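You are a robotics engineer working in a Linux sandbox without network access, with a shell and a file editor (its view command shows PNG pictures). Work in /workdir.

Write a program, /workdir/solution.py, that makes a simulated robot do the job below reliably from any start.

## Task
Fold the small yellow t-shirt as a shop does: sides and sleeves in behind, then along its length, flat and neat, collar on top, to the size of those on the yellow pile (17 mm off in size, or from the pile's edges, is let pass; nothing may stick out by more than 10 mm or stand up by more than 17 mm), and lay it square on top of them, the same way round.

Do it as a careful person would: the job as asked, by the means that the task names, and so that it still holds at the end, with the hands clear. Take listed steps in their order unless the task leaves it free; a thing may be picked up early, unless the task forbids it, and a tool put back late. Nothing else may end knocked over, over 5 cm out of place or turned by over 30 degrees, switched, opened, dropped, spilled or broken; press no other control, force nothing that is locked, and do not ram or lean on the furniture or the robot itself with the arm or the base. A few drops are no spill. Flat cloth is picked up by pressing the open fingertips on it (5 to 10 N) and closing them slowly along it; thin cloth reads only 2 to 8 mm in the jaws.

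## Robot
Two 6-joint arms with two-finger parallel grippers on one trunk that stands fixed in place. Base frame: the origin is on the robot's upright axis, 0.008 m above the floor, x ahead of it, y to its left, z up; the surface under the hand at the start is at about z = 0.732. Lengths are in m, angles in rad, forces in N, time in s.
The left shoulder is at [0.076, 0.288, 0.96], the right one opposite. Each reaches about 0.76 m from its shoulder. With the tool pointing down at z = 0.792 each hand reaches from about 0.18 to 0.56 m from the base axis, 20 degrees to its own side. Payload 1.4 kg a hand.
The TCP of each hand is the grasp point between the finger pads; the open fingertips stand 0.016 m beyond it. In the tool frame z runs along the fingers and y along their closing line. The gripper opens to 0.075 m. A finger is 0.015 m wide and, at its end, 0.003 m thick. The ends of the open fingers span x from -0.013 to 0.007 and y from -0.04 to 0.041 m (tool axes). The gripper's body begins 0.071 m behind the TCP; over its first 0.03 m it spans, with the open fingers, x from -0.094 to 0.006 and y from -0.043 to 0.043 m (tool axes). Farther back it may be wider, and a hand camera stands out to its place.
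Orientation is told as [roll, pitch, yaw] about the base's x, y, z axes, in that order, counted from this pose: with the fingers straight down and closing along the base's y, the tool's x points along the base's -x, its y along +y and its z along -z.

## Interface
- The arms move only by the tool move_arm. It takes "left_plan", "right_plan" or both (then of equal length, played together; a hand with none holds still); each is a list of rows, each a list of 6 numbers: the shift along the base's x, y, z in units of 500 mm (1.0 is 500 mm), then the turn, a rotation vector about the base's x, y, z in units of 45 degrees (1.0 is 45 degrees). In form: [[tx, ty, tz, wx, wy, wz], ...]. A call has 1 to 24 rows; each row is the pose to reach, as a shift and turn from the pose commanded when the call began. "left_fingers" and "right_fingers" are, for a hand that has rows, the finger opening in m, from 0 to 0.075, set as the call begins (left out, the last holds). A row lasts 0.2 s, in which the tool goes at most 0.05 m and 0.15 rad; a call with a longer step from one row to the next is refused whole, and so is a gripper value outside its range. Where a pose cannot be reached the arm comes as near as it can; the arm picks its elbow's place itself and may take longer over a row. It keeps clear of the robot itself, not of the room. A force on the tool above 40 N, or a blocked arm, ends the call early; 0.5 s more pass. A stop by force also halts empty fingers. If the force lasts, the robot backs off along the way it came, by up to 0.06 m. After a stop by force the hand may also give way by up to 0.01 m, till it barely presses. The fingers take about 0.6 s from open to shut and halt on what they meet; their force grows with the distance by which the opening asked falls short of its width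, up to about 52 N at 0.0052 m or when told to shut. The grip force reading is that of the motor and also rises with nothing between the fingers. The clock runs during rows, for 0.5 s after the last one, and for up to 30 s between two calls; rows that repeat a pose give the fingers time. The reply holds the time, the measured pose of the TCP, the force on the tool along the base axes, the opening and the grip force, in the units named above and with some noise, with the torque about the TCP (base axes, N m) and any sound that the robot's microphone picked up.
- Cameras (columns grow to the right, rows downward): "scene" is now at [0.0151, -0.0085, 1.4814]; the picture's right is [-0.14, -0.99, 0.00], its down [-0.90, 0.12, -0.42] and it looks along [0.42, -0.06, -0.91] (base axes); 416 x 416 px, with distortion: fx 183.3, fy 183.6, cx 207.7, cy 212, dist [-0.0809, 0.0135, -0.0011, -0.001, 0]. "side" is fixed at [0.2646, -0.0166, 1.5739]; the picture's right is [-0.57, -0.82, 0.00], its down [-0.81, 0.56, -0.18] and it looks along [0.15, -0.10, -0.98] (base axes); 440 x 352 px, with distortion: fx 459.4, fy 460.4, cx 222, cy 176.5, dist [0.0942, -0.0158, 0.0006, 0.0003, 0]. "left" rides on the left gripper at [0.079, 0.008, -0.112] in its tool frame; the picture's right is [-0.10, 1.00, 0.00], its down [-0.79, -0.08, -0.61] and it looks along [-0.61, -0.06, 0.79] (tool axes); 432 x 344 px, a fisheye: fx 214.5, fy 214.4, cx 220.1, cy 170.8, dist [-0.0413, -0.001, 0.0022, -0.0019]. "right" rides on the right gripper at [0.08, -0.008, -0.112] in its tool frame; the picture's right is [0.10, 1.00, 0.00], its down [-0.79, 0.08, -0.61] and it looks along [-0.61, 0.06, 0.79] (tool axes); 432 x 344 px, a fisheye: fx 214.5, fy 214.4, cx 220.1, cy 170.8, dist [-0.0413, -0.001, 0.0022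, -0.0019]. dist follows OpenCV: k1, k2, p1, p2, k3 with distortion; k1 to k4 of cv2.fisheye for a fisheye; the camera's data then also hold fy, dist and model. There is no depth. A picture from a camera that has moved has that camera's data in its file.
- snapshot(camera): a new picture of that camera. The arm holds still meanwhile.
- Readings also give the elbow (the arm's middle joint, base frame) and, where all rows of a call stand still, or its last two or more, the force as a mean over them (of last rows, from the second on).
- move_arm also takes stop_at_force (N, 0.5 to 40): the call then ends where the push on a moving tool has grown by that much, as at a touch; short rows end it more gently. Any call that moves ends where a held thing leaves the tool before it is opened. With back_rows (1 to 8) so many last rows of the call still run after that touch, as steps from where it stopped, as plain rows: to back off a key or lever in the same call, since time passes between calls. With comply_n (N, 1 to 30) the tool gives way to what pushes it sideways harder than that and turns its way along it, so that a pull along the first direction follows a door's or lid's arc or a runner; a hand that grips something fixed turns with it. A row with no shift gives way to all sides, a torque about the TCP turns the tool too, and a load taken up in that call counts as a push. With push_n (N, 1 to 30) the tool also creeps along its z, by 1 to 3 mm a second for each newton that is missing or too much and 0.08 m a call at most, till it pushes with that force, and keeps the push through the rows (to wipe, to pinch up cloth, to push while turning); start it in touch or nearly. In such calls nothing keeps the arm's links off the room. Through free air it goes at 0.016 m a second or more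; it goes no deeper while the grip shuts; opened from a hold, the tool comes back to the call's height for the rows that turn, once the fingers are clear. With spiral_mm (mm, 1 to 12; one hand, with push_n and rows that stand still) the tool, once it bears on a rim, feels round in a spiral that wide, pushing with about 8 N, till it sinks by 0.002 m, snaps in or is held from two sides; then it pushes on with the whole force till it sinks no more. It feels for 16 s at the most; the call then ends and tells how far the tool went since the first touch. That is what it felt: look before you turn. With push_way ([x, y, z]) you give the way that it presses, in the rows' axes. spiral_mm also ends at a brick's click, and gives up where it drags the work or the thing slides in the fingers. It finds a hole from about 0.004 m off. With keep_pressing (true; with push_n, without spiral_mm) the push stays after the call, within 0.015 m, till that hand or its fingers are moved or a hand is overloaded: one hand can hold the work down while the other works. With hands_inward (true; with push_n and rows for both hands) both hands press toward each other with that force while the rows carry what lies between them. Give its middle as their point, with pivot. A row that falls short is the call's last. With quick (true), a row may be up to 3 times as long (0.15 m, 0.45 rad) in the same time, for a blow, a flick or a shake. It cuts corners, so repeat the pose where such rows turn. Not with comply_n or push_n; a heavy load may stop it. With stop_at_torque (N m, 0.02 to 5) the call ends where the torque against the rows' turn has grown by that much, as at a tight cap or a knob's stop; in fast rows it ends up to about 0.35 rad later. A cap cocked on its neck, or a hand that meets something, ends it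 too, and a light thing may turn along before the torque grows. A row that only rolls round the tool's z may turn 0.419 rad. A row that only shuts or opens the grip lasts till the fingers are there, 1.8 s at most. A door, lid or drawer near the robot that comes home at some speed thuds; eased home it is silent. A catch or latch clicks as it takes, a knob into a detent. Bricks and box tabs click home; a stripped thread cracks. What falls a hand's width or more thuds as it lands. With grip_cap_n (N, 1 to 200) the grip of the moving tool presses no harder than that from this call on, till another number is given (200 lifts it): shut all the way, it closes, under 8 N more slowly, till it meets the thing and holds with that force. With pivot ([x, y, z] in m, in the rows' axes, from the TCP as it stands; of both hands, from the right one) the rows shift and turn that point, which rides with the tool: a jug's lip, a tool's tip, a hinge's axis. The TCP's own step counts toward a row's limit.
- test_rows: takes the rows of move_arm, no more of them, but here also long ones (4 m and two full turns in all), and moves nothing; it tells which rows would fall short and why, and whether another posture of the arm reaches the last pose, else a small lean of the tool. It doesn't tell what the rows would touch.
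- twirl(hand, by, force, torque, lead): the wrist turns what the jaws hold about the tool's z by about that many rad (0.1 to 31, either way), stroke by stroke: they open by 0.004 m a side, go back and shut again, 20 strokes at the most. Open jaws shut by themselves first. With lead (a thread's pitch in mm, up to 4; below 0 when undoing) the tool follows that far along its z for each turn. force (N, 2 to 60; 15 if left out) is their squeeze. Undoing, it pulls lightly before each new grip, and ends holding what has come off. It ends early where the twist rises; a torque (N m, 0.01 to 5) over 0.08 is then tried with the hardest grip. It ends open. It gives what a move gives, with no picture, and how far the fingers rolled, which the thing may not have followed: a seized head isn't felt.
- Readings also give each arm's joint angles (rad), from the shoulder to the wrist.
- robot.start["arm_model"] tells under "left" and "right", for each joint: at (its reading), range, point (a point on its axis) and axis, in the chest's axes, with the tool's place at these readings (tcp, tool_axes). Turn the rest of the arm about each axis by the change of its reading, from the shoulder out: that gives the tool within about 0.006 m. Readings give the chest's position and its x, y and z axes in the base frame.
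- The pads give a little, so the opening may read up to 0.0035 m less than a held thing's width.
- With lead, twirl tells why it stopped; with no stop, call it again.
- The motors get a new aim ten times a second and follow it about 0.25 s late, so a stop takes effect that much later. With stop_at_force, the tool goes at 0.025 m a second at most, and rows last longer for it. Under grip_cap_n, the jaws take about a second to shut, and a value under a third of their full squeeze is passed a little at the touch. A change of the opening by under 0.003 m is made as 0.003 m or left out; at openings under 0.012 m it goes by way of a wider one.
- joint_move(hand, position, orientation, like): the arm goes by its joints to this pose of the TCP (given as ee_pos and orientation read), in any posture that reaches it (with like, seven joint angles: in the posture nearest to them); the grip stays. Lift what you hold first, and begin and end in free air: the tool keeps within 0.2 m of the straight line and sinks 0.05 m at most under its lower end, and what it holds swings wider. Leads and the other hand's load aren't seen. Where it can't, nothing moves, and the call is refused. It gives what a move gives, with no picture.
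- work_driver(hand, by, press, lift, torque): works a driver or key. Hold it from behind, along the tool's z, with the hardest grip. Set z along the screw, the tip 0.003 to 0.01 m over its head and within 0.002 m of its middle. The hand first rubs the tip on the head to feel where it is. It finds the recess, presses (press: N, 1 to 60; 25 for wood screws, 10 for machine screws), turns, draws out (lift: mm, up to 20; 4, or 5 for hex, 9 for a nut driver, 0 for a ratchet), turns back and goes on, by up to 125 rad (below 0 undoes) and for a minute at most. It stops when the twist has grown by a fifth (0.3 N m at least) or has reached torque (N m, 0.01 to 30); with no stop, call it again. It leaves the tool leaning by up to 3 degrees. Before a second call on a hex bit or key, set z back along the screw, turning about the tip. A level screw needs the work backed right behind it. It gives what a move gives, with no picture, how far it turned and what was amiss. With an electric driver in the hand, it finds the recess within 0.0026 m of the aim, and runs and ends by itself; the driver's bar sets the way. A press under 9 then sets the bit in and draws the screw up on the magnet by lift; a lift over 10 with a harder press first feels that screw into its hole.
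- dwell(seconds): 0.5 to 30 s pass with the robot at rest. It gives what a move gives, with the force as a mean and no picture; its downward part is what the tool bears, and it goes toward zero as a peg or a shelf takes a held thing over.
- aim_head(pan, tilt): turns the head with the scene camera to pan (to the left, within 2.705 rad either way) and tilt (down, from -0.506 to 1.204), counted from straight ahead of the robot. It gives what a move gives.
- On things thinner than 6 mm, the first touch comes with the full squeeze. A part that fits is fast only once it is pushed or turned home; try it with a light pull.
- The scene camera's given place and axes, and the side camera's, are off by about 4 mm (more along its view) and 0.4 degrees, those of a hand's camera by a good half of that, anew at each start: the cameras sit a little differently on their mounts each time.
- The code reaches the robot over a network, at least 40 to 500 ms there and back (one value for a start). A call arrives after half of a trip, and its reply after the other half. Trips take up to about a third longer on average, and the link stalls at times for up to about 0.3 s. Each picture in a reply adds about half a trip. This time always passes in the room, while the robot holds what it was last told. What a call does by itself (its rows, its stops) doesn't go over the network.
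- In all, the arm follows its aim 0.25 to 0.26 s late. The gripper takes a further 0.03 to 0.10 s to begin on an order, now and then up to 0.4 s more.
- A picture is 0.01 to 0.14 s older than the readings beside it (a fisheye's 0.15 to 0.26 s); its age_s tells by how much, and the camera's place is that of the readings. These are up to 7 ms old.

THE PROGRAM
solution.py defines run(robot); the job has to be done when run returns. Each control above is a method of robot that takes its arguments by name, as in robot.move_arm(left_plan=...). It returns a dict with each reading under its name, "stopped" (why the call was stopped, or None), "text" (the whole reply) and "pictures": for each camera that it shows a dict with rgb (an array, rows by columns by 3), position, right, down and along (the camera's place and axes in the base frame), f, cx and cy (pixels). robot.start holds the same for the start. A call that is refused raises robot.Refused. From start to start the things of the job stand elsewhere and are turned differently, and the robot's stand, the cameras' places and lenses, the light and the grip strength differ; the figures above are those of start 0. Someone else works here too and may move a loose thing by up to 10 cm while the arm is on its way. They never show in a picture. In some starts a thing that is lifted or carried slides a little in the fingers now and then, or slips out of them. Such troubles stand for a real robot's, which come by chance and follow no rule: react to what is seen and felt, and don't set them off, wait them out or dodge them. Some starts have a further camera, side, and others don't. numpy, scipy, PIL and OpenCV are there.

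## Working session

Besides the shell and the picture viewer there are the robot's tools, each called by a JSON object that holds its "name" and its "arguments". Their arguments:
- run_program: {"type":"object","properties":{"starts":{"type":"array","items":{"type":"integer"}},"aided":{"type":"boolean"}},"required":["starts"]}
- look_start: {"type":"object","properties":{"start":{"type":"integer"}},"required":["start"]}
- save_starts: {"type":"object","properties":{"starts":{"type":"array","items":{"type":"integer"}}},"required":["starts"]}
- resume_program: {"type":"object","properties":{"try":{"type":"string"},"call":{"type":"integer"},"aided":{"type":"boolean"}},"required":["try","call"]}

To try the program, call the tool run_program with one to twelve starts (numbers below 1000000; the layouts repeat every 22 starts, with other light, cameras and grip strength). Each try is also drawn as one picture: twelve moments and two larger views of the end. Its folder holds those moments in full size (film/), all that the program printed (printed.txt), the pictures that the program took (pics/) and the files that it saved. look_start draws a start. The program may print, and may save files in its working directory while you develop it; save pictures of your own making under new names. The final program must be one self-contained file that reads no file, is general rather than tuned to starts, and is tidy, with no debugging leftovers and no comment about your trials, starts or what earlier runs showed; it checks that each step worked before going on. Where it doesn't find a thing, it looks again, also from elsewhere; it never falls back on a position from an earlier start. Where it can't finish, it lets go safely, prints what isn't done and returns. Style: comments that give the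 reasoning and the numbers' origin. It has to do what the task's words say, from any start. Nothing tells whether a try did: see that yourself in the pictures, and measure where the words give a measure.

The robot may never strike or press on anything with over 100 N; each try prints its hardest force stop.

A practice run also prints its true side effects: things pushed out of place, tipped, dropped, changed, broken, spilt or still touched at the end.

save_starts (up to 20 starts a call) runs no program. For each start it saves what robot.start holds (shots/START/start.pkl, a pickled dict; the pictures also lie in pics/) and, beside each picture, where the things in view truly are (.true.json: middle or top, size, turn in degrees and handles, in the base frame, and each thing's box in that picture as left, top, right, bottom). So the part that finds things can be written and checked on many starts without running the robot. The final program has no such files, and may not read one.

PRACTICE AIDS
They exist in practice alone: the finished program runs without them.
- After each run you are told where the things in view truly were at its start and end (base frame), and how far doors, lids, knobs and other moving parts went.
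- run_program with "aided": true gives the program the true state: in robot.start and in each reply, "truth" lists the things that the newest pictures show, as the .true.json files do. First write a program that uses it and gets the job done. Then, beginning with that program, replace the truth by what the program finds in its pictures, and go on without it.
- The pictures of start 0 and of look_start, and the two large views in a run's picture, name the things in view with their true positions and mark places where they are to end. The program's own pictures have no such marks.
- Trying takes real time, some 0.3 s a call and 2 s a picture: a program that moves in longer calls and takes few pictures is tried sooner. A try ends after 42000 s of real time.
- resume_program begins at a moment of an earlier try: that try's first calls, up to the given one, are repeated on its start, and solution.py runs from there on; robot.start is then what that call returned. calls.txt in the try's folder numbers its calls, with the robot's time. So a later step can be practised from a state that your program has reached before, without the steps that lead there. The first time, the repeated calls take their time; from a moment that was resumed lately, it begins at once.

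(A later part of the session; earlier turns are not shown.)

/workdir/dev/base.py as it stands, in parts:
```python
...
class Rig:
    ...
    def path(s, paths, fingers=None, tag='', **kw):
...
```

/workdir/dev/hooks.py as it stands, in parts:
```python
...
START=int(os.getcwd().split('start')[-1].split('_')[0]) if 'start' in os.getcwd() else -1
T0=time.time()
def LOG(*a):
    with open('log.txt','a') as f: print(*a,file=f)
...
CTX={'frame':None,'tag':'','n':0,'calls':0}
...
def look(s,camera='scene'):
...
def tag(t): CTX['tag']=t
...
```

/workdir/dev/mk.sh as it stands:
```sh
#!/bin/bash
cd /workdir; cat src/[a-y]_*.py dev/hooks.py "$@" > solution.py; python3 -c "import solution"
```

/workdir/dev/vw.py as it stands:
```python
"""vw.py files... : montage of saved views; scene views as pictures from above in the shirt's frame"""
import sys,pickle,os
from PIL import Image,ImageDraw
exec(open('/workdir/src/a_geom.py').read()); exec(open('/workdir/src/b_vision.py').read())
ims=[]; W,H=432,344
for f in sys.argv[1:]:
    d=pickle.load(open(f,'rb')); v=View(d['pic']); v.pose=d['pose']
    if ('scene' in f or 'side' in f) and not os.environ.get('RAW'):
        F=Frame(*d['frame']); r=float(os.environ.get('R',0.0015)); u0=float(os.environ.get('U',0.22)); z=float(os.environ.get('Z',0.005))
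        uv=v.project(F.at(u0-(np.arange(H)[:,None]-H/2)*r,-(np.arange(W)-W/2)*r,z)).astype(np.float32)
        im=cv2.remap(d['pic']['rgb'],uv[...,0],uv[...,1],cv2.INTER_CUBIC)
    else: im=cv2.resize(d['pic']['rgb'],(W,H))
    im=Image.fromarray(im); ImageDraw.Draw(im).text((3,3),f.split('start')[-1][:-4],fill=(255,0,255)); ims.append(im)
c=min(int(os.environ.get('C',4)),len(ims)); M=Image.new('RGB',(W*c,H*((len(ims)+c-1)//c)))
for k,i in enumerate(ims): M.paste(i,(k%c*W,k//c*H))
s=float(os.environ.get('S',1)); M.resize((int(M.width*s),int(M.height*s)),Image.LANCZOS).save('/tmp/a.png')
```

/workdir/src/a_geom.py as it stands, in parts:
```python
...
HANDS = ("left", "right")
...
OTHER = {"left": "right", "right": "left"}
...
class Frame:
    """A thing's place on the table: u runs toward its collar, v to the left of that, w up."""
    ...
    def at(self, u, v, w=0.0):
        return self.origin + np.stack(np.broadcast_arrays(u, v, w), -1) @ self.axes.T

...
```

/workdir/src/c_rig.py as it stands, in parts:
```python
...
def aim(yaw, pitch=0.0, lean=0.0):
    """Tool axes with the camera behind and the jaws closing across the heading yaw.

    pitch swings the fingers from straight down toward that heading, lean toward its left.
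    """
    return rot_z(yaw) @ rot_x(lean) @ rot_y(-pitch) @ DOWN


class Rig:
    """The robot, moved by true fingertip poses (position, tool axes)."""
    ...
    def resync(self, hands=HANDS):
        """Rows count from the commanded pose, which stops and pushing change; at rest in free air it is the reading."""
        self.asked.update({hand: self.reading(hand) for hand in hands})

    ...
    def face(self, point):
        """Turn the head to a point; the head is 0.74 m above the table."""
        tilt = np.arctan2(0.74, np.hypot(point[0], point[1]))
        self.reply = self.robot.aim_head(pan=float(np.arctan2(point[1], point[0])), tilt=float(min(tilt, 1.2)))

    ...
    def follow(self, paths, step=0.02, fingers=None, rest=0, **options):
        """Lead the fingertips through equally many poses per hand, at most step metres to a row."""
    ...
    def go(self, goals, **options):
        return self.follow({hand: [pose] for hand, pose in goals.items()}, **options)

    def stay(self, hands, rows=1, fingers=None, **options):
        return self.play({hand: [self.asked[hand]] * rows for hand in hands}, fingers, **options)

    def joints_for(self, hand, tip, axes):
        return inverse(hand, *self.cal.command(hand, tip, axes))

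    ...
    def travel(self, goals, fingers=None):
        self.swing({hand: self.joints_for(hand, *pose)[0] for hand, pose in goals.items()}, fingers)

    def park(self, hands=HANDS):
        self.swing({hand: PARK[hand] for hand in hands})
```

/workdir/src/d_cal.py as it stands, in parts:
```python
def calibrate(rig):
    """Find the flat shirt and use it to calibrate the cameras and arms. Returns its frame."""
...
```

View /tmp/a.png

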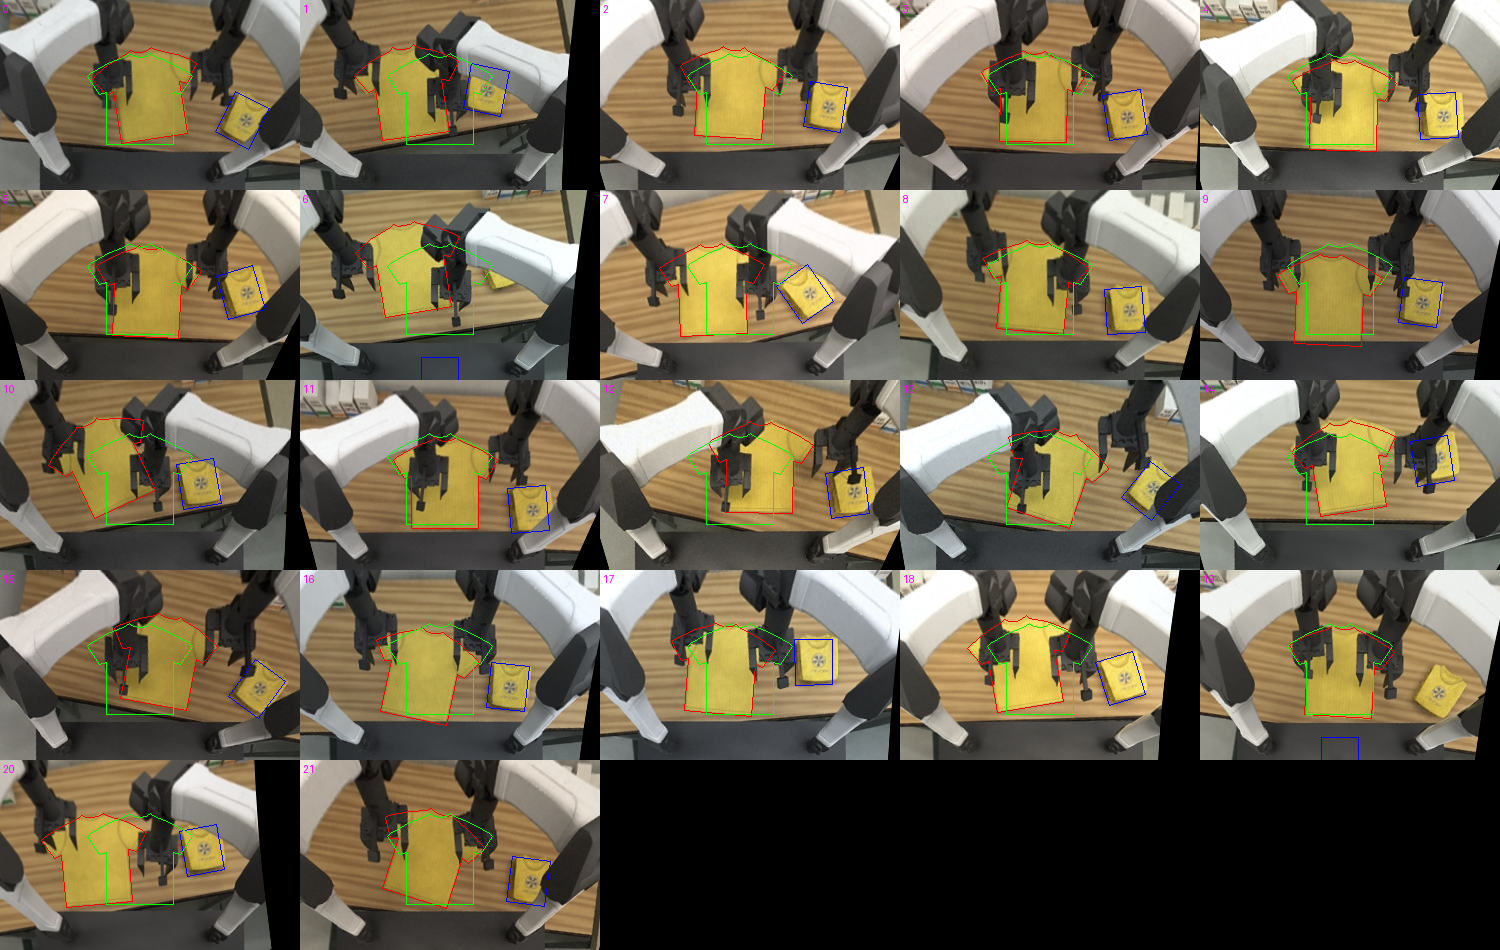

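```bash
cd /workdir && cat >> dev/hooks.py <<'E'
def begin(robot):
    rig=Rig(robot); rig.park(); fn=f'/workdir/state/cal_{START}.pkl'
    if os.path.exists(fn):
        d=pickle.load(open(fn,'rb')); rig.cal.errors,rig.cal.table=d['errors'],d['table']; F=Frame(*d['F']); rig.face(F.at(0.23,0)+[0,-0.1,0])
    else:
        F,mis,n=calibrate(rig); LOG('cal',mis,n,F.origin,F.yaw,rig.reply['t'],time.time()-T0)
        d=dict(errors=rig.cal.errors,table=rig.cal.table,F=(*F.origin,F.yaw))
        pickle.dump(d,open('cal.state','wb'))
        try: pickle.dump(d,open(fn,'wb'))
        except OSError as e: LOG('nocache',e)
    CTX['frame']=F
    return rig,F
E
mkdir -p state
cat > dev/e5.py <<'E'
NEAR=dict(p=(0.035,0.167),rho=0.0,beta=0.3,op=0.026,out=0.004,a0=0.0,a1=0.7,scoop=0.0,op2=0.02,sweep=0.035,hs=0.014,hend=0.014)
FAR=dict(NEAR,p=(0.30,0.238),rho=0.55,beta=0.5,a1=0.2)
VAR=[({},{}),
 (dict(op=0.018),dict(op=0.018)),
 (dict(op=0.018,out=-0.004),dict(op=0.018,out=-0.004)),
 (dict(a1=1.0),dict(a0=0.8,scoop=0.025,op=0.022)),
 (dict(a1=0.3,hs=0.02,hend=0.02),dict(a0=0.5,scoop=0.02,op=0.026,hs=0.02,hend=0.02)),
 (dict(p=(0.018,0.167),op=0.02,a1=0.9),dict(a0=1.05,scoop=0.025,op=0.03,beta=0.3)),
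 (dict(scoop=0.012,op=0.03),dict(scoop=0.012,op=0.03)),
 (dict(op2=0.04,sweep=0.045,hs=0.01),dict(op2=0.04,sweep=0.045,hs=0.01))]
def side_fold(rig,F,side,V,obs=True,line=0.093,k=0.8,extra=0.0):
    far='left' if side>0 else 'right'; near=OTHER[far]
    S={near:dict(NEAR,**V[0]),far:dict(FAR,**V[1])}
    def pose(h,s,dz=0.0,din=0.0):
        P=S[h]; (u,v),rho=P['p'],P['rho']; b=P['op']/2*np.cos(P['a0'])-P['out']+P['scoop']; u+=b*np.sin(rho); v-=b*np.cos(rho)
        d=v-line; th=np.pi*s
        return F.at(u+din*np.sin(rho)*np.cos(th),side*(line+d*np.cos(th)-din*np.cos(rho)),k*d*np.sin(th)+(P['hend']+extra*(h==far))*s+dz), aim(F.yaw+side*rho*np.cos(th),P['beta']+(0.5-P['beta'])*s*(h==far),-side*(P['a0']-(P['a0']+P['a1'])*s))
    for h in HANDS: LOG(h,[float(round(rig.joints_for(h,*pose(h,s))[1],2)) for s in (0,.25,.5,.75,1)],rig.joints_for(h,*pose(h,1,0.05,0.045))[1])
    for h in HANDS: rig.stay([h],1,fingers=S[h]['op'])
    low={h:S[h]['op']/2*np.sin(S[h]['a0']) for h in HANDS}
    tag('over'); rig.travel({h:pose(h,0,0.07,-S[h]['scoop']) for h in HANDS})
    rig.go({h:pose(h,0,0.008+low[h],-S[h]['scoop']) for h in HANDS})
    tag('press'); rig.stay(HANDS,5,push_n=5,push_way=[0,0,-1])
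    if any(S[h]['scoop'] for h in HANDS):
        tag('scoop'); rig.go({h:pose(h,0,0.008+low[h]) for h in HANDS},step=0.005,push_n=4,push_way=[0,0,-1])
    if obs: tag('press'); rig.look(near); rig.look(far)
    tag('shut'); rig.stay(HANDS,3,fingers=0,push_n=5,push_way=[0,0,-1])
    if obs: rig.look(near); rig.look(far)
    tag('lift'); rig.resync(); rig.go({h:pose(h,0.1,0.008+low[h]) for h in HANDS},step=0.012); rig.resync()
    tag('end'); rig.follow({h:[pose(h,s) for s in np.linspace(0.2,1,14)] for h in HANDS},step=0.04)
    if obs: rig.look(near); rig.look(far)
    tag('open'); rig.stay(HANDS,1,fingers=S[far]['op2'])
    if obs: rig.look(near); rig.look(far)
    tag('away'); rig.follow({h:[pose(h,1,S[h]['hs']-S[h]['hend']+S[h]['op2']/2*np.sin(S[h]['a1'])*0,S[h]['sweep']*f) for f in (0.2,1)]+[pose(h,1,0.04,S[h]['sweep'])] for h in HANDS},step=0.012)
    rig.look(near); rig.look(far)
    tag('park'); rig.go({h:(pose(h,1,0.1)[0],pose(h,0.8)[1]) for h in HANDS},step=0.03); rig.park([near]); rig.park([far]); rig.look(); rig.look('side')
def run(robot):
    rig,F=begin(robot); V=VAR[START//22%len(VAR)]
    side_fold(rig,F,-1,V); side_fold(rig,F,1,V,False,extra=0.005)
E
dev/mk.sh dev/e5.py
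```

```text
(no output)
```

{"name": "run_program", "arguments": {"starts": [19,41,63,85,107,129,151,173], "aided": true}}

```text
start 19: the program ran to its end; ended at 151 s after 88 calls; force stops 0; side effects: none; picture: runs/010_start19/film.png
truly, at the start (base frame, m): small yellow t-shirt middle [0.449, -0.004, 0.744], its own corners (two of the hem, then the upper outer ends) [[0.207, -0.155, 0.743], [0.229, 0.178, 0.744], [0.58, 0.24, 0.744], [0.546, -0.263, 0.744]], the middle of its top edge [0.651, -0.017, 0.743], 100% lying open
truly, at the end (base frame, m): small yellow t-shirt middle [0.447, 0.022, 0.746], its own corners (two of the hem, then the upper outer ends) [[0.207, -0.052, 0.755], [0.233, 0.176, 0.744], [0.588, 0.229, 0.743], [0.522, 0.062, 0.756]], the middle of its top edge [0.646, -0.031, 0.743], 80% lying open; folded yellow t-shirt middle [0.341, -0.481, 0.773], turned -123.0 degrees; folded yellow t-shirt middle [0.351, -0.478, 0.752], turned -126.0 degrees

start 41: the program ran to its end; ended at 135 s after 88 calls; force stops 0; side effects: none; picture: runs/010_start41/film.png
truly, at the start (base frame, m): small yellow t-shirt middle [0.449, -0.004, 0.751], its own corners (two of the hem, then the upper outer ends) [[0.207, -0.155, 0.75], [0.229, 0.178, 0.751], [0.58, 0.24, 0.751], [0.546, -0.263, 0.751]], the middle of its top edge [0.651, -0.017, 0.75], 100% lying open; folded yellow t-shirt middle [0.341, -0.481, 0.78], turned -123.0 degrees; folded yellow t-shirt middle [0.351, -0.478, 0.759], turned -126.0 degrees
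truly, at the end (base frame, m): small yellow t-shirt middle [0.443, 0.003, 0.756], its own corners (two of the hem, then the upper outer ends) [[0.209, -0.064, 0.755], [0.223, 0.09, 0.756], [0.491, 0.004, 0.786], [0.541, 0.059, 0.757]], the middle of its top edge [0.648, -0.011, 0.75], 56% lying open; folded yellow t-shirt middle [0.341, -0.481, 0.78], turned -123.0 degrees; folded yellow t-shirt middle [0.351, -0.478, 0.759], turned -126.0 degrees

start 63: the program ran to its end; ended at 130 s after 88 calls; force stops 0; side effects: none; picture: runs/010_start63/film.png
truly, at the start (base frame, m): small yellow t-shirt middle [0.449, -0.004, 0.745], its own corners (two of the hem, then the upper outer ends) [[0.207, -0.155, 0.744], [0.229, 0.178, 0.745], [0.58, 0.24, 0.745], [0.546, -0.263, 0.745]], the middle of its top edge [0.651, -0.017, 0.744], 100% lying open; folded yellow t-shirt middle [0.341, -0.481, 0.774], turned -123.0 degrees; folded yellow t-shirt middle [0.351, -0.478, 0.752], turned -126.0 degrees
truly, at the end (base frame, m): small yellow t-shirt middle [0.447, 0.019, 0.748], its own corners (two of the hem, then the upper outer ends) [[0.21, -0.059, 0.76], [0.232, 0.176, 0.744], [0.584, 0.234, 0.744], [0.54, -0.054, 0.768]], the middle of its top edge [0.649, -0.023, 0.744], 81% lying open; folded yellow t-shirt middle [0.341, -0.481, 0.774], turned -123.0 degrees; folded yellow t-shirt middle [0.351, -0.478, 0.752], turned -126.0 degrees

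start 85: the program ran to its end; ended at 140 s after 90 calls; force stops 2, the hardest at 42 N; side effects: none; picture: runs/010_start85/film.png
truly, at the start (base frame, m): small yellow t-shirt middle [0.449, -0.004, 0.741], its own corners (two of the hem, then the upper outer ends) [[0.207, -0.155, 0.741], [0.229, 0.178, 0.741], [0.58, 0.24, 0.742], [0.546, -0.263, 0.742]], the middle of its top edge [0.651, -0.017, 0.741], 100% lying open; folded yellow t-shirt middle [0.341, -0.481, 0.77], turned -123.0 degrees; folded yellow t-shirt middle [0.351, -0.478, 0.749], turned -126.0 degrees
truly, at the end (base frame, m): small yellow t-shirt middle [0.448, 0.009, 0.745], its own corners (two of the hem, then the upper outer ends) [[0.21, -0.104, 0.758], [0.229, 0.178, 0.741], [0.566, 0.231, 0.752], [0.499, -0.082, 0.762]], the middle of its top edge [0.65, -0.017, 0.741], 90% lying open; folded yellow t-shirt middle [0.341, -0.481, 0.77], turned -123.0 degrees; folded yellow t-shirt middle [0.351, -0.478, 0.749], turned -126.0 degrees

start 107: the program ran to its end; ended at 122 s after 90 calls; force stops 0; side effects: none; picture: runs/010_start107/film.png
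truly, at the start (base frame, m): small yellow t-shirt middle [0.449, -0.004, 0.738], its own corners (two of the hem, then the upper outer ends) [[0.207, -0.155, 0.737], [0.229, 0.178, 0.737], [0.58, 0.24, 0.738], [0.546, -0.263, 0.738]], the middle of its top edge [0.651, -0.017, 0.737], 100% lying open; folded yellow t-shirt middle [0.341, -0.481, 0.766], turned -123.0 degrees; folded yellow t-shirt middle [0.351, -0.478, 0.745], turned -126.0 degrees
truly, at the end (base frame, m): small yellow t-shirt middle [0.449, -0.004, 0.738], its own corners (two of the hem, then the upper outer ends) [[0.207, -0.155, 0.737], [0.229, 0.178, 0.737], [0.579, 0.239, 0.737], [0.546, -0.262, 0.737]], the middle of its top edge [0.651, -0.017, 0.737], 100% lying open; folded yellow t-shirt middle [0.341, -0.481, 0.766], turned -123.0 degrees; folded yellow t-shirt middle [0.351, -0.478, 0.745], turned -126.0 degrees

start 129: the program ran to its end; ended at 146 s after 90 calls; force stops 0; side effects: none; picture: runs/010_start129/film.png
truly, at the start (base frame, m): small yellow t-shirt middle [0.449, -0.004, 0.75], its own corners (two of the hem, then the upper outer ends) [[0.207, -0.155, 0.75], [0.229, 0.178, 0.75], [0.58, 0.24, 0.751], [0.546, -0.263, 0.75]], the middle of its top edge [0.651, -0.017, 0.75], 100% lying open; folded yellow t-shirt middle [0.341, -0.481, 0.779], turned -123.0 degrees; folded yellow t-shirt middle [0.351, -0.478, 0.758], turned -126.0 degrees
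truly, at the end (base frame, m): small yellow t-shirt middle [0.445, -0.006, 0.755], its own corners (two of the hem, then the upper outer ends) [[0.209, -0.078, 0.762], [0.223, 0.098, 0.755], [0.5, 0.013, 0.78], [0.516, 0.0, 0.765]], the middle of its top edge [0.65, -0.017, 0.75], 61% lying open; folded yellow t-shirt middle [0.341, -0.481, 0.779], turned -123.0 degrees; folded yellow t-shirt middle [0.351, -0.478, 0.758], turned -126.0 degrees

start 151: the program ran to its end; ended at 132 s after 90 calls; force stops 0; side effects: none; picture: runs/010_start151/film.png
truly, at the start (base frame, m): small yellow t-shirt middle [0.449, -0.004, 0.752], its own corners (two of the hem, then the upper outer ends) [[0.207, -0.155, 0.752], [0.229, 0.178, 0.752], [0.58, 0.24, 0.753], [0.546, -0.263, 0.752]], the middle of its top edge [0.651, -0.017, 0.751], 100% lying open; folded yellow t-shirt middle [0.341, -0.481, 0.781], turned -123.0 degrees; folded yellow t-shirt middle [0.351, -0.478, 0.76], turned -126.0 degrees
truly, at the end (base frame, m): small yellow t-shirt middle [0.447, -0.005, 0.758], its own corners (two of the hem, then the upper outer ends) [[0.213, -0.083, 0.757], [0.225, 0.1, 0.764], [0.519, -0.045, 0.786], [0.489, -0.024, 0.767]], the middle of its top edge [0.652, -0.015, 0.751], 61% lying open; folded yellow t-shirt middle [0.341, -0.481, 0.781], turned -123.0 degrees; folded yellow t-shirt middle [0.351, -0.478, 0.76], turned -126.0 degrees

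start 173: the program ran to its end; ended at 137 s after 88 calls; force stops 0; side effects: none; picture: runs/010_start173/film.png
truly, at the start (base frame, m): small yellow t-shirt middle [0.449, -0.004, 0.739], its own corners (two of the hem, then the upper outer ends) [[0.207, -0.155, 0.739], [0.229, 0.178, 0.739], [0.58, 0.24, 0.74], [0.546, -0.263, 0.74]], the middle of its top edge [0.651, -0.017, 0.739], 100% lying open; folded yellow t-shirt middle [0.341, -0.481, 0.768], turned -123.0 degrees; folded yellow t-shirt middle [0.351, -0.478, 0.747], turned -126.0 degrees
truly, at the end (base frame, m): small yellow t-shirt middle [0.447, 0.022, 0.742], its own corners (two of the hem, then the upper outer ends) [[0.206, -0.055, 0.752], [0.232, 0.176, 0.739], [0.586, 0.232, 0.739], [0.481, -0.008, 0.762]], the middle of its top edge [0.648, -0.028, 0.739], 80% lying open; folded yellow t-shirt middle [0.341, -0.481, 0.768], turned -123.0 degrees; folded yellow t-shirt middle [0.351, -0.478, 0.747], turned -126.0 degrees
```

```bash
cd /workdir; ls state; for s in 19 41 63 85 107 129 151 173; do echo == $s; grep -E "EXTRA|^lift|^end|truth|^left|^right" runs/010_start$s/log.txt | sed -E 's/lag=.*F=/F=/' | cut -c1-170; done; python3 dev/vw.py $(for s in 19 41 63 85 107 129 151 173; do ls runs/010_start$s/v*side_park.pkl | tail -1; done)
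```

```text
cal_107.pkl
cal_129.pkl
cal_151.pkl
cal_173.pkl
cal_19.pkl
cal_41.pkl
cal_63.pkl
cal_85.pkl
== 19
left [0.64, 0.99, 1.02, 0.67, 0.47] 0.37673870558522715
right [1.12, 0.92, 0.68, 0.36, 0.27] 0.07591219283087147
   EXTRA {'left hand out of reach, approached as far as the arm can': "row 4 (row 4: the arm would meet the robot's body; short by 0.013 m and 0.0 rad)"}
lift     t=88.9 rt=126 l tip=[  33.4 -162.8   24.8] F=[1.8, -4.6, 5.5] gap=0.0 gf=38.7 m=0.77 
lift     t=88.9 rt=126 r tip=[ 298.3 -226.1   37.3] F=[3.2, 0.9, -1.6] gap=2.7 gf=55.3 m=1.04 
   EXTRA {'left hand out of reach, approached as far as the arm can': "row 10 (row 10: the arm would meet the robot's body; short by 0.005 m and 0.017 rad)"}
end      t=92.0 rt=156 l tip=[ 38.4 -43.2  46.1] F=[2.0, -0.1, 3.1] gap=0.0 gf=38.1 m=0.68 left hand out of reach, approached as far as the arm can: row 10 (row 10: the a
end      t=92.0 rt=156 r tip=[305.    2.6  88.1] F=[7.0, 5.6, 0.2] gap=2.5 gf=55.3 m=0.36 left hand out of reach, approached as far as the arm can: row 10 (row 10: the ar
   EXTRA {'left hand out of reach, approached as far as the arm can': "row 1 (row 1: the arm would meet the robot's body; short by 0.005 m and 0.035 rad)"}
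   truth [[-10, -63, 18], [1, 166, 7], [352, 243, 6], [297, 72, 19], [427, -14, 6]] top 25
left [1.21, 1.0, 0.69, 0.45, 0.4] 0.23881880498589136
right [0.3, 0.86, 0.91, 0.76, 0.54] 0.4094153308339985
   EXTRA {'right hand out of reach, approached as far as the arm can': "row 3 (row 3: the arm would meet the robot's body; short by 0.006 m and 0.0 rad)"}
lift     t=130.0 rt=221 l tip=[302.1 224.8  37.9] F=[-2.1, 0.8, -1.2] gap=0.0 gf=41.9 m=1.15 
lift     t=130.0 rt=221 r tip=[ 35.3 167.7  25.4] F=[2.8, 8.6, 5.3] gap=0.0 gf=42.5 m=0.48 
   EXTRA {'right hand out of reach, approached as far as the arm can': "row 9 (row 9: the arm would meet the robot's body; short by 0.009 m and 0.035 rad)"}
end      t=132.8 rt=222 l tip=[305.1  14.7 106.4] F=[5.8, -6.2, 0.5] gap=0.0 gf=42.5 m=0.48 right hand out of reach, approached as far as the arm can: row 9 (row 9: the a
end      t=132.8 rt=222 r tip=[41.3 49.2 48.7] F=[0.4, 3.3, -0.6] gap=0.0 gf=42.5 m=0.91 right hand out of reach, approached as far as the arm can: row 9 (row 9: the arm 
   EXTRA {'right hand out of reach, approached as far as the arm can': "row 1 (row 1: the arm would meet the robot's body; short by 0.004 m and 0.035 rad)"}
   truth [[-10, -63, 18], [1, 166, 7], [352, 243, 6], [297, 72, 19], [427, -13, 6]] top 25
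== 41
left [0.6, 0.99, 1.04, 0.67, 0.45] 0.3726301322181351
right [1.13, 0.9, 0.67, 0.34, 0.25] 0.05012252514449034
   EXTRA {'left hand out of reach, approached as far as the arm can': "row 4 (row 4: the arm would meet the robot's body; short by 0.007 m and 0.0 rad)"}
lift     t=78.5 rt=111 l tip=[  37.5 -159.9   21.2] F=[1.2, -4.8, -0.2] gap=0.0 gf=42.0 m=0.76 
lift     t=78.5 rt=111 r tip=[ 296.9 -227.2   37.8] F=[-4.2, -0.7, -0.5] gap=1.7 gf=54.9 m=1.03 
   EXTRA {'left hand out of reach, approached as far as the arm can': "row 12 (row 12: the arm would meet the robot's body; short by 0.015 m and 0.052 rad)"}
end      t=81.7 rt=142 l tip=[ 38.1 -34.6  43.9] F=[-0.3, -1.1, 0.4] gap=0.0 gf=42.7 m=0.61 left hand out of reach, approached as far as the arm can: row 12 (row 12: the 
end      t=81.7 rt=142 r tip=[303.7  36.7  57.8] F=[2.0, 1.7, -0.9] gap=1.7 gf=54.8 m=0.26 left hand out of reach, approached as far as the arm can: row 12 (row 12: the a
   EXTRA {'left hand out of reach, approached as far as the arm can': "row 1 (row 1: the arm would meet the robot's body; short by 0.009 m and 0.035 rad)"}
   truth [[-9, -76, 10], [-2, 168, 6], [346, 249, 6], [313, 66, 22], [427, -5, 5]] top 33
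left [1.21, 0.98, 0.68, 0.43, 0.38] 0.2128505851589585
right [0.25, 0.82, 0.92, 0.76, 0.52] 0.4028452169066745
   EXTRA {'right hand out of reach, approached as far as the arm can': "row 4 (row 4: the arm would meet the robot's body; short by 0.015 m and 0.0 rad)"}
lift     t=115.4 rt=235 l tip=[297.8 229.4  37.3] F=[-2.3, 1.0, -1.2] gap=1.0 gf=55.5 m=1.13 
lift     t=115.4 rt=235 r tip=[ 37.1 158.1  20.2] F=[1.0, 6.6, 0.5] gap=0.0 gf=42.7 m=0.43 
   EXTRA {'right hand out of reach, approached as far as the arm can': "row 13 (row 13: the arm would meet the robot's body; short by 0.015 m and 0.052 rad)", 'stopped in
end      t=118.7 rt=258 l tip=[300.3 -17.7  84.6] F=[3.1, -3.3, 0.5] gap=0.7 gf=54.8 m=0.42 stopped in row 14 (right hand): the arm was blocked (arm near the robot's body
end      t=118.7 rt=258 r tip=[36.3 39.  47.6] F=[0.0, -1.7, -0.2] gap=0.0 gf=42.2 m=0.71 stopped in row 14 (right hand): the arm was blocked (arm near the robot's body);
   EXTRA {'right hand out of reach, approached as far as the arm can': "row 1 (row 1: the arm would meet the robot's body; short by 0.006 m and 0.017 rad)"}
   truth [[-7, -75, 10], [-3, 80, 11], [270, 12, 41], [316, 70, 12], [427, 7, 5]] top 43
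== 63
left [0.68, 1.0, 1.02, 0.68, 0.48] 0.38619979672669347
right [1.12, 0.91, 0.67, 0.36, 0.28] 0.08642304693628922
   EXTRA {'left hand out of reach, approached as far as the arm can': "row 4 (row 4: the arm would meet the robot's body; short by 0.012 m and 0.0 rad)"}
   EXTRA {'left hand out of reach, approached as far as the arm can': "row 2 (row 2: the arm would meet the robot's body; short by 0.004 m and 0.035 rad)"}
lift     t=73.8 rt=154 l tip=[  29.5 -155.    20.6] F=[2.7, -1.9, 7.5] gap=0.0 gf=42.8 m=0.65 left hand out of reach, approached as far as the arm can: row 2 (row 2: the 
lift     t=73.8 rt=154 r tip=[ 305.5 -223.2   16.4] F=[0.3, -0.2, -1.1] gap=2.2 gf=25.9 m=1.12 left hand out of reach, approached as far as the arm can: row 2 (row 2: the
   EXTRA {'left hand out of reach, approached as far as the arm can': "row 11 (row 11: the arm would meet the robot's body; short by 0.007 m and 0.035 rad)", 'stopped in 
end      t=76.7 rt=176 l tip=[ 41.1 -59.8  46.2] F=[-0.9, 2.7, 0.8] gap=0.0 gf=42.3 m=0.76 stopped in row 12 (left hand): the arm was blocked (arm near the robot's body);
end      t=76.7 rt=176 r tip=[305.2 -23.6 100.6] F=[3.6, 3.2, 0.2] gap=2.0 gf=24.9 m=0.44 stopped in row 12 (left hand): the arm was blocked (arm near the robot's body); 
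   EXTRA {'left hand out of reach, approached as far as the arm can': "row 1 (row 1: the arm would meet the robot's body; short by 0.005 m and 0.017 rad)"}
   truth [[-7, -70, 23], [0, 166, 7], [345, 247, 8], [322, -44, 31], [429, -6, 7]] top 43
left [1.21, 0.98, 0.68, 0.45, 0.4] 0.24387609367389318
right [0.34, 0.88, 0.92, 0.77, 0.55] 0.42273348164649693
   EXTRA {'right hand out of reach, approached as far as the arm can': "row 3 (row 3: the arm would meet the robot's body; short by 0.007 m and 0.0 rad)"}
lift     t=112.3 rt=257 l tip=[303.1 219.8  36.6] F=[1.0, -0.5, -1.7] gap=0.0 gf=42.6 m=1.13 
lift     t=112.3 rt=257 r tip=[ 35.1 159.4  23.8] F=[2.7, 5.6, 6.2] gap=0.0 gf=41.3 m=0.51 
   EXTRA {'right hand out of reach, approached as far as the arm can': "row 9 (row 9: the arm would meet the robot's body; short by 0.012 m and 0.052 rad)"}
end      t=114.8 rt=258 l tip=[307.   16.8 102.4] F=[-3.4, 2.2, 0.2] gap=0.0 gf=42.3 m=0.49 right hand out of reach, approached as far as the arm can: row 9 (row 9: the a
end      t=114.8 rt=258 r tip=[41.1 57.9 47.6] F=[1.1, 4.3, -1.8] gap=0.0 gf=41.4 m=0.94 right hand out of reach, approached as far as the arm can: row 9 (row 9: the arm 
   EXTRA {'right hand out of reach, approached as far as the arm can': "row 1 (row 1: the arm would meet the robot's body; short by 0.004 m and 0.035 rad)"}
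   truth [[-7, -70, 23], [0, 166, 7], [347, 247, 7], [322, -44, 31], [429, -6, 7]] top 43
== 85
left [0.64, 0.99, 0.86, 0.49, 0.2] 0.22608500666474507
right [0.78, 1.02, 1.12, 0.51, 0.32] 0.14101201849285316
   EXTRA {'left hand out of reach, approached as far as the arm can': "row 4 (row 4: the arm would meet the robot's body; short by 0.017 m and 0.0 rad)"}
   EXTRA {'stops so far': '1, the hardest at 40 N', 'stopped in row 4 (right hand)': 'the force on the tool passed its limit at 40 N (the readings are from after the stop
   EXTRA {'stops so far': '1, the hardest at 40 N'}
   EXTRA {'left hand out of reach, approached as far as the arm can': "row 2 (row 2: the arm would meet the robot's body; short by 0.004 m and 0.035 rad)", 'stops so far'
lift     t=81.3 rt=122 l tip=[  25.1 -161.    20.2] F=[3.9, -3.4, 7.8] gap=0.0 gf=38.3 m=0.65 left hand out of reach, approached as far as the arm can: row 2 (row 2: the 
lift     t=81.3 rt=122 r tip=[ 305.4 -221.6   12.4] F=[0.5, -0.4, -0.7] gap=1.3 gf=54.5 m=0.79 left hand out of reach, approached as far as the arm can: row 2 (row 2: the
   EXTRA {'left hand out of reach, approached as far as the arm can': "row 9 (row 9: the arm would meet the robot's body; short by 0.007 m and 0.035 rad)", 'stops so far'
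end      t=83.9 rt=145 l tip=[ 40.  -79.1  55.1] F=[-1.0, 1.6, 0.1] gap=0.0 gf=38.5 m=0.75 stopped in row 10 (left hand): the arm was blocked (hand on the robot's body); 
end      t=83.9 rt=145 r tip=[314.6 -68.8 101.6] F=[2.9, 2.3, 0.5] gap=0.8 gf=54.8 m=0.92 stopped in row 10 (left hand): the arm was blocked (hand on the robot's body); t
   EXTRA {'stops so far': '2, the hardest at 40 N'}
   EXTRA {'left hand out of reach, approached as far as the arm can': "row 1 (row 1: the arm would meet the robot's body; short by 0.007 m and 0.035 rad)", 'stops so far'
   EXTRA {'stops so far': '2, the hardest at 40 N'}
   EXTRA {'stops so far': '2, the hardest at 40 N'}
   EXTRA {'stops so far': '2, the hardest at 40 N'}
   truth [[-5, -116, 24], [-4, 167, 7], [342, 251, 7], [282, -75, 28], [430, -1, 7]] top 58
left [0.82, 1.12, 1.03, 0.53, 0.42] 0.28481868904306873
right [0.3, 0.88, 0.91, 0.57, 0.27] 0.2387020107524438
   EXTRA {'stops so far': '2, the hardest at 40 N'}
   EXTRA {'stops so far': '2, the hardest at 40 N'}
   EXTRA {'stops so far': '2, the hardest at 40 N'}
   EXTRA {'right hand out of reach, approached as far as the arm can': "row 3 (row 3: the arm would meet the robot's body; short by 0.008 m and 0.0 rad)", 'stops so far':
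   EXTRA {'stops so far': '2, the hardest at 40 N'}
   EXTRA {'stops so far': '3, the hardest at 42 N', 'stopped in row 4 (left hand)': 'the force on the tool passed its limit at 42 N (the readings are from after the stop)
   EXTRA {'stops so far': '3, the hardest at 42 N'}
   EXTRA {'stops so far': '3, the hardest at 42 N'}
lift     t=121.5 rt=243 l tip=[306.4 211.2  32.4] F=[2.7, -0.3, -0.9] gap=0.8 gf=54.7 m=0.96 
lift     t=121.5 rt=243 r tip=[ 33.8 164.8  26. ] F=[3.4, 5.6, 8.2] gap=0.0 gf=42.5 m=0.55 
   EXTRA {'stops so far': '3, the hardest at 42 N', 'stopped in row 4 (left hand)': 'the held thing left the tool; the commanded pose is now the measured one'}
end      t=123.5 rt=257 l tip=[315.6 150.7  92.8] F=[1.7, -0.1, -0.1] gap=0.0 gf=42.1 m=1.25 stopped in row 4 (left hand): the held thing left the tool; the commanded pos
end      t=123.5 rt=257 r tip=[ 39.5 112.7  43.1] F=[-0.1, 0.4, -1.1] gap=0.0 gf=42.2 m=0.91 stopped in row 4 (left hand): the held thing left the tool; the commanded pos
   EXTRA {'stops so far': '3, the hardest at 42 N'}
   EXTRA {'right hand out of reach, approached as far as the arm can': "row 1 (row 1: the arm would meet the robot's body; short by 0.005 m and 0.035 rad)", 'stops so far
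   EXTRA {'stops so far': '3, the hardest at 42 N'}
   EXTRA {'stops so far': '3, the hardest at 42 N'}
   EXTRA {'stops so far': '3, the hardest at 42 N'}
   truth [[-5, -116, 24], [-4, 167, 7], [328, 242, 18], [282, -75, 28], [428, 0, 7]] top 58
== 107
left [0.65, 0.89, 1.04, 0.96, 0.78] 0.6860520620084913
right [0.96, 1.19, 0.95, 0.46, 0.31] 0.13407970898082877
   EXTRA {'left hand out of reach, approached as far as the arm can': "row 4 (row 4: the arm would meet the robot's body; short by 0.018 m and 0.0 rad)"}
lift     t=70.7 rt=83 l tip=[  31.1 -161.7   27.8] F=[1.8, -3.7, 13.0] gap=0.0 gf=40.4 m=0.71 
lift     t=70.7 rt=83 r tip=[ 314.9 -209.6   46. ] F=[0.2, -0.3, -1.9] gap=0.0 gf=41.9 m=1.03 
   EXTRA {'left hand out of reach, approached as far as the arm can': "row 11 (row 11: the arm would meet the robot's body; short by 0.011 m and 0.017 rad)"}
end      t=73.5 rt=85 l tip=[ 48.8 -38.   44.5] F=[1.2, -1.5, 1.4] gap=0.0 gf=39.8 m=0.94 left hand out of reach, approached as far as the arm can: row 11 (row 11: the ar
end      t=73.5 rt=85 r tip=[313.1   9.8  71.2] F=[-7.6, -6.2, 0.1] gap=0.0 gf=41.7 m=0.39 left hand out of reach, approached as far as the arm can: row 11 (row 11: the a
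   EXTRA {'left hand out of reach, approached as far as the arm can': "row 1 (row 1: the arm would meet the robot's body; short by 0.007 m and 0.035 rad)"}
   truth [[-3, -166, 7], [-3, 168, 7], [343, 252, 8], [342, -251, 7], [431, 0, 7]] top 16
left [1.06, 1.27, 0.9, 0.51, 0.42] 0.2839820513824126
right [0.31, 0.63, 0.91, 0.96, 0.89] 0.7666956105087359
   EXTRA {'right hand out of reach, approached as far as the arm can': "row 3 (row 3: the arm would meet the robot's body; short by 0.013 m and 0.0 rad)"}
lift     t=105.2 rt=130 l tip=[314.5 207.4  46. ] F=[0.1, 0.6, -2.5] gap=0.0 gf=42.5 m=1.13 
lift     t=105.2 rt=130 r tip=[ 31.3 161.7  27.5] F=[5.4, 5.0, 10.5] gap=0.0 gf=42.0 m=0.38 
   EXTRA {'right hand out of reach, approached as far as the arm can': "row 10 (row 10: the arm would meet the robot's body; short by 0.011 m and 0.017 rad)"}
end      t=107.8 rt=131 l tip=[314.2   6.   87.2] F=[-7.3, 6.4, -0.9] gap=0.0 gf=42.4 m=0.52 right hand out of reach, approached as far as the arm can: row 10 (row 10: th
end      t=107.8 rt=131 r tip=[46.2 45.2 48.7] F=[1.3, 2.9, -1.0] gap=0.0 gf=42.3 m=0.96 right hand out of reach, approached as far as the arm can: row 10 (row 10: the ar
   EXTRA {'right hand out of reach, approached as far as the arm can': "row 1 (row 1: the arm would meet the robot's body; short by 0.005 m and 0.017 rad)"}
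   truth [[-3, -166, 7], [-3, 168, 7], [342, 251, 7], [342, -251, 7], [431, 0, 7]] top 16
== 129
left [0.67, 0.96, 0.89, 0.5, 0.32] 0.20187388483490976
right [0.7, 1.06, 0.99, 0.39, 0.31] 0.12191709256008765
   EXTRA {'left hand out of reach, approached as far as the arm can': "row 4 (row 4: the arm would meet the robot's body; short by 0.008 m and 0.0 rad)"}
lift     t=85.4 rt=128 l tip=[  23.7 -159.2   24.1] F=[0.1, -7.3, -0.7] gap=0.0 gf=39.2 m=0.89 
lift     t=85.4 rt=128 r tip=[ 310.1 -209.5   39.9] F=[0.8, -0.1, -3.2] gap=0.9 gf=54.6 m=0.89 
   EXTRA {'left hand out of reach, approached as far as the arm can': "row 10 (row 10: the arm would meet the robot's body; short by 0.009 m and 0.035 rad)"}
end      t=88.2 rt=151 l tip=[ 20.6 -48.6  50.6] F=[0.8, -0.6, 1.2] gap=0.0 gf=39.3 m=0.54 left hand out of reach, approached as far as the arm can: row 10 (row 10: the a
end      t=88.2 rt=151 r tip=[314.9  -6.4  79.9] F=[-7.7, -4.9, -0.6] gap=0.8 gf=55.5 m=0.39 left hand out of reach, approached as far as the arm can: row 10 (row 10: the
   EXTRA {'left hand out of reach, approached as far as the arm can': "row 1 (row 1: the arm would meet the robot's body; short by 0.007 m and 0.035 rad)"}
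   truth [[-7, -92, 19], [-4, 166, 7], [342, 251, 7], [294, 10, 26], [430, -2, 7]] top 37
left [0.8, 1.06, 0.86, 0.4, 0.41] 0.26679567772380175
right [0.31, 0.84, 0.88, 0.58, 0.38] 0.22369893130681318
   EXTRA {'right hand out of reach, approached as far as the arm can': "row 4 (row 4: the arm would meet the robot's body; short by 0.017 m and 0.0 rad)"}
lift     t=126.0 rt=242 l tip=[313.  208.4  44.6] F=[0.4, 0.4, -3.0] gap=1.6 gf=55.0 m=0.95 
lift     t=126.0 rt=242 r tip=[ 20.4 161.5  22.8] F=[0.0, 5.3, 2.4] gap=0.0 gf=42.5 m=0.54 
   EXTRA {'right hand out of reach, approached as far as the arm can': "row 10 (row 10: the arm would meet the robot's body; short by 0.014 m and 0.07 rad)"}
end      t=128.8 rt=263 l tip=[315.    6.9  83.4] F=[-5.6, 3.7, -0.2] gap=1.6 gf=54.8 m=0.41 right hand out of reach, approached as far as the arm can: row 10 (row 10: th
end      t=128.8 rt=263 r tip=[23.6 47.4 54.8] F=[-0.5, 0.4, -2.4] gap=0.0 gf=42.4 m=0.68 right hand out of reach, approached as far as the arm can: row 10 (row 10: the a
   EXTRA {'right hand out of reach, approached as far as the arm can': "row 1 (row 1: the arm would meet the robot's body; short by 0.009 m and 0.052 rad)"}
   truth [[-7, -91, 19], [-5, 86, 12], [277, 19, 37], [294, 7, 22], [429, -1, 7]] top 48
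== 151
left [0.76, 1.0, 1.02, 0.7, 0.51] 0.4170037842065617
right [1.11, 0.88, 0.62, 0.35, 0.29] 0.09702612711399494
   EXTRA {'left hand out of reach, approached as far as the arm can': "row 4 (row 4: the arm would meet the robot's body; short by 0.005 m and 0.0 rad)"}
lift     t=76.5 rt=125 l tip=[  37.7 -139.7   20. ] F=[-0.3, -7.6, 6.9] gap=0.0 gf=38.8 m=0.90 
lift     t=76.5 rt=125 r tip=[ 306.5 -211.9   34.2] F=[-4.8, -1.7, 0.1] gap=1.9 gf=54.5 m=1.00 
   EXTRA {'left hand out of reach, approached as far as the arm can': "row 11 (row 11: the arm would meet the robot's body; short by 0.011 m and 0.052 rad)", 'stopped in 
end      t=79.4 rt=150 l tip=[ 40.2 -47.   38.6] F=[-0.4, 1.2, 0.5] gap=0.0 gf=38.5 m=0.74 stopped in row 12 (left hand): the arm was blocked (hand on the robot's body); 
end      t=79.4 rt=150 r tip=[312.4 -10.9  85.8] F=[3.0, 3.1, 0.3] gap=1.5 gf=55.7 m=0.35 stopped in row 12 (left hand): the arm was blocked (hand on the robot's body); t
   EXTRA {'left hand out of reach, approached as far as the arm can': "row 1 (row 1: the arm would meet the robot's body; short by 0.003 m and 0.035 rad)"}
   truth [[-5, -99, 12], [-4, 163, 7], [341, 252, 7], [270, -17, 26], [429, 0, 6]] top 42
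left [1.14, 0.91, 0.63, 0.43, 0.4] 0.2499989206725739
right [0.42, 0.88, 0.92, 0.8, 0.59] 0.46299696556072556
   EXTRA {'right hand out of reach, approached as far as the arm can': "row 4 (row 4: the arm would meet the robot's body; short by 0.015 m and 0.0 rad)"}
lift     t=113.8 rt=234 l tip=[307.5 212.   34.6] F=[1.7, -0.3, -1.1] gap=1.9 gf=55.1 m=1.04 
lift     t=113.8 rt=234 r tip=[ 37.9 140.9  19.4] F=[2.4, 9.0, 3.0] gap=0.0 gf=37.3 m=0.59 
   EXTRA {'right hand out of reach, approached as far as the arm can': "row 9 (row 9: the arm would meet the robot's body; short by 0.009 m and 0.035 rad)"}
end      t=116.3 rt=252 l tip=[309.7  22.4  98.1] F=[-4.6, 2.8, 0.8] gap=1.9 gf=55.5 m=0.47 right hand out of reach, approached as far as the arm can: row 9 (row 9: the a
end      t=116.3 rt=252 r tip=[38.9 55.9 40.6] F=[1.1, 3.3, -1.7] gap=0.0 gf=37.3 m=0.94 right hand out of reach, approached as far as the arm can: row 9 (row 9: the arm 
   EXTRA {'right hand out of reach, approached as far as the arm can': "row 1 (row 1: the arm would meet the robot's body; short by 0.004 m and 0.035 rad)"}
   truth [[-3, -95, 12], [-4, 89, 19], [299, -37, 41], [268, -18, 22], [430, 2, 6]] top 48
== 173
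left [0.65, 0.99, 1.02, 0.66, 0.46] 0.367771061475926
right [1.12, 0.93, 0.69, 0.37, 0.27] 0.08299546677613678
   EXTRA {'left hand out of reach, approached as far as the arm can': "row 4 (row 4: the arm would meet the robot's body; short by 0.018 m and 0.0 rad)"}
   EXTRA {'left hand out of reach, approached as far as the arm can': "row 2 (row 2: the arm would meet the robot's body; short by 0.004 m and 0.035 rad)"}
lift     t=79.7 rt=115 l tip=[  30.1 -161.    26.4] F=[3.0, -2.1, 8.5] gap=0.0 gf=41.8 m=0.62 left hand out of reach, approached as far as the arm can: row 2 (row 2: the 
lift     t=79.7 rt=115 r tip=[ 301.4 -227.6   17.7] F=[1.3, 0.7, -2.0] gap=1.9 gf=54.7 m=1.12 left hand out of reach, approached as far as the arm can: row 2 (row 2: the 
   EXTRA {'left hand out of reach, approached as far as the arm can': "row 11 (row 11: the arm would meet the robot's body; short by 0.012 m and 0.035 rad)"}
end      t=82.6 rt=142 l tip=[ 40.3 -58.   50.4] F=[1.7, -3.9, 2.0] gap=0.0 gf=41.9 m=0.73 left hand out of reach, approached as far as the arm can: row 11 (row 11: the a
end      t=82.6 rt=142 r tip=[304.3   4.8  90.1] F=[-1.0, -1.4, 1.9] gap=1.9 gf=55.3 m=0.38 left hand out of reach, approached as far as the arm can: row 11 (row 11: the 
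   EXTRA {'left hand out of reach, approached as far as the arm can': "row 1 (row 1: the arm would meet the robot's body; short by 0.008 m and 0.017 rad)"}
   truth [[-12, -68, 19], [-1, 164, 6], [347, 244, 6], [259, -3, 29], [427, -12, 6]] top 34
left [1.21, 1.02, 0.71, 0.46, 0.4] 0.2467059113653669
right [0.3, 0.87, 0.92, 0.76, 0.54] 0.40644319162353515
   EXTRA {'right hand out of reach, approached as far as the arm can': "row 3 (row 3: the arm would meet the robot's body; short by 0.01 m and 0.0 rad)"}
lift     t=117.3 rt=197 l tip=[300.8 223.5  37.6] F=[-0.7, 0.7, -0.9] gap=0.0 gf=41.7 m=1.15 
lift     t=117.3 rt=197 r tip=[ 31.5 165.3  26.6] F=[1.2, 2.6, 8.9] gap=0.0 gf=42.1 m=0.47 
   EXTRA {'right hand out of reach, approached as far as the arm can': "row 8 (row 8: the arm would meet the robot's body; short by 0.012 m and 0.035 rad)"}
end      t=119.7 rt=199 l tip=[306.2  39.1 116.4] F=[-8.0, 5.1, -0.2] gap=0.0 gf=42.8 m=0.55 right hand out of reach, approached as far as the arm can: row 8 (row 8: the 
end      t=119.7 rt=199 r tip=[42.3 67.6 51.8] F=[0.7, 3.2, -0.8] gap=0.0 gf=42.2 m=0.95 right hand out of reach, approached as far as the arm can: row 8 (row 8: the arm 
   EXTRA {'right hand out of reach, approached as far as the arm can': "row 1 (row 1: the arm would meet the robot's body; short by 0.006 m and 0.035 rad)"}
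   truth [[-12, -68, 19], [-1, 164, 6], [348, 244, 6], [259, -3, 29], [427, -12, 6]] top 34
```

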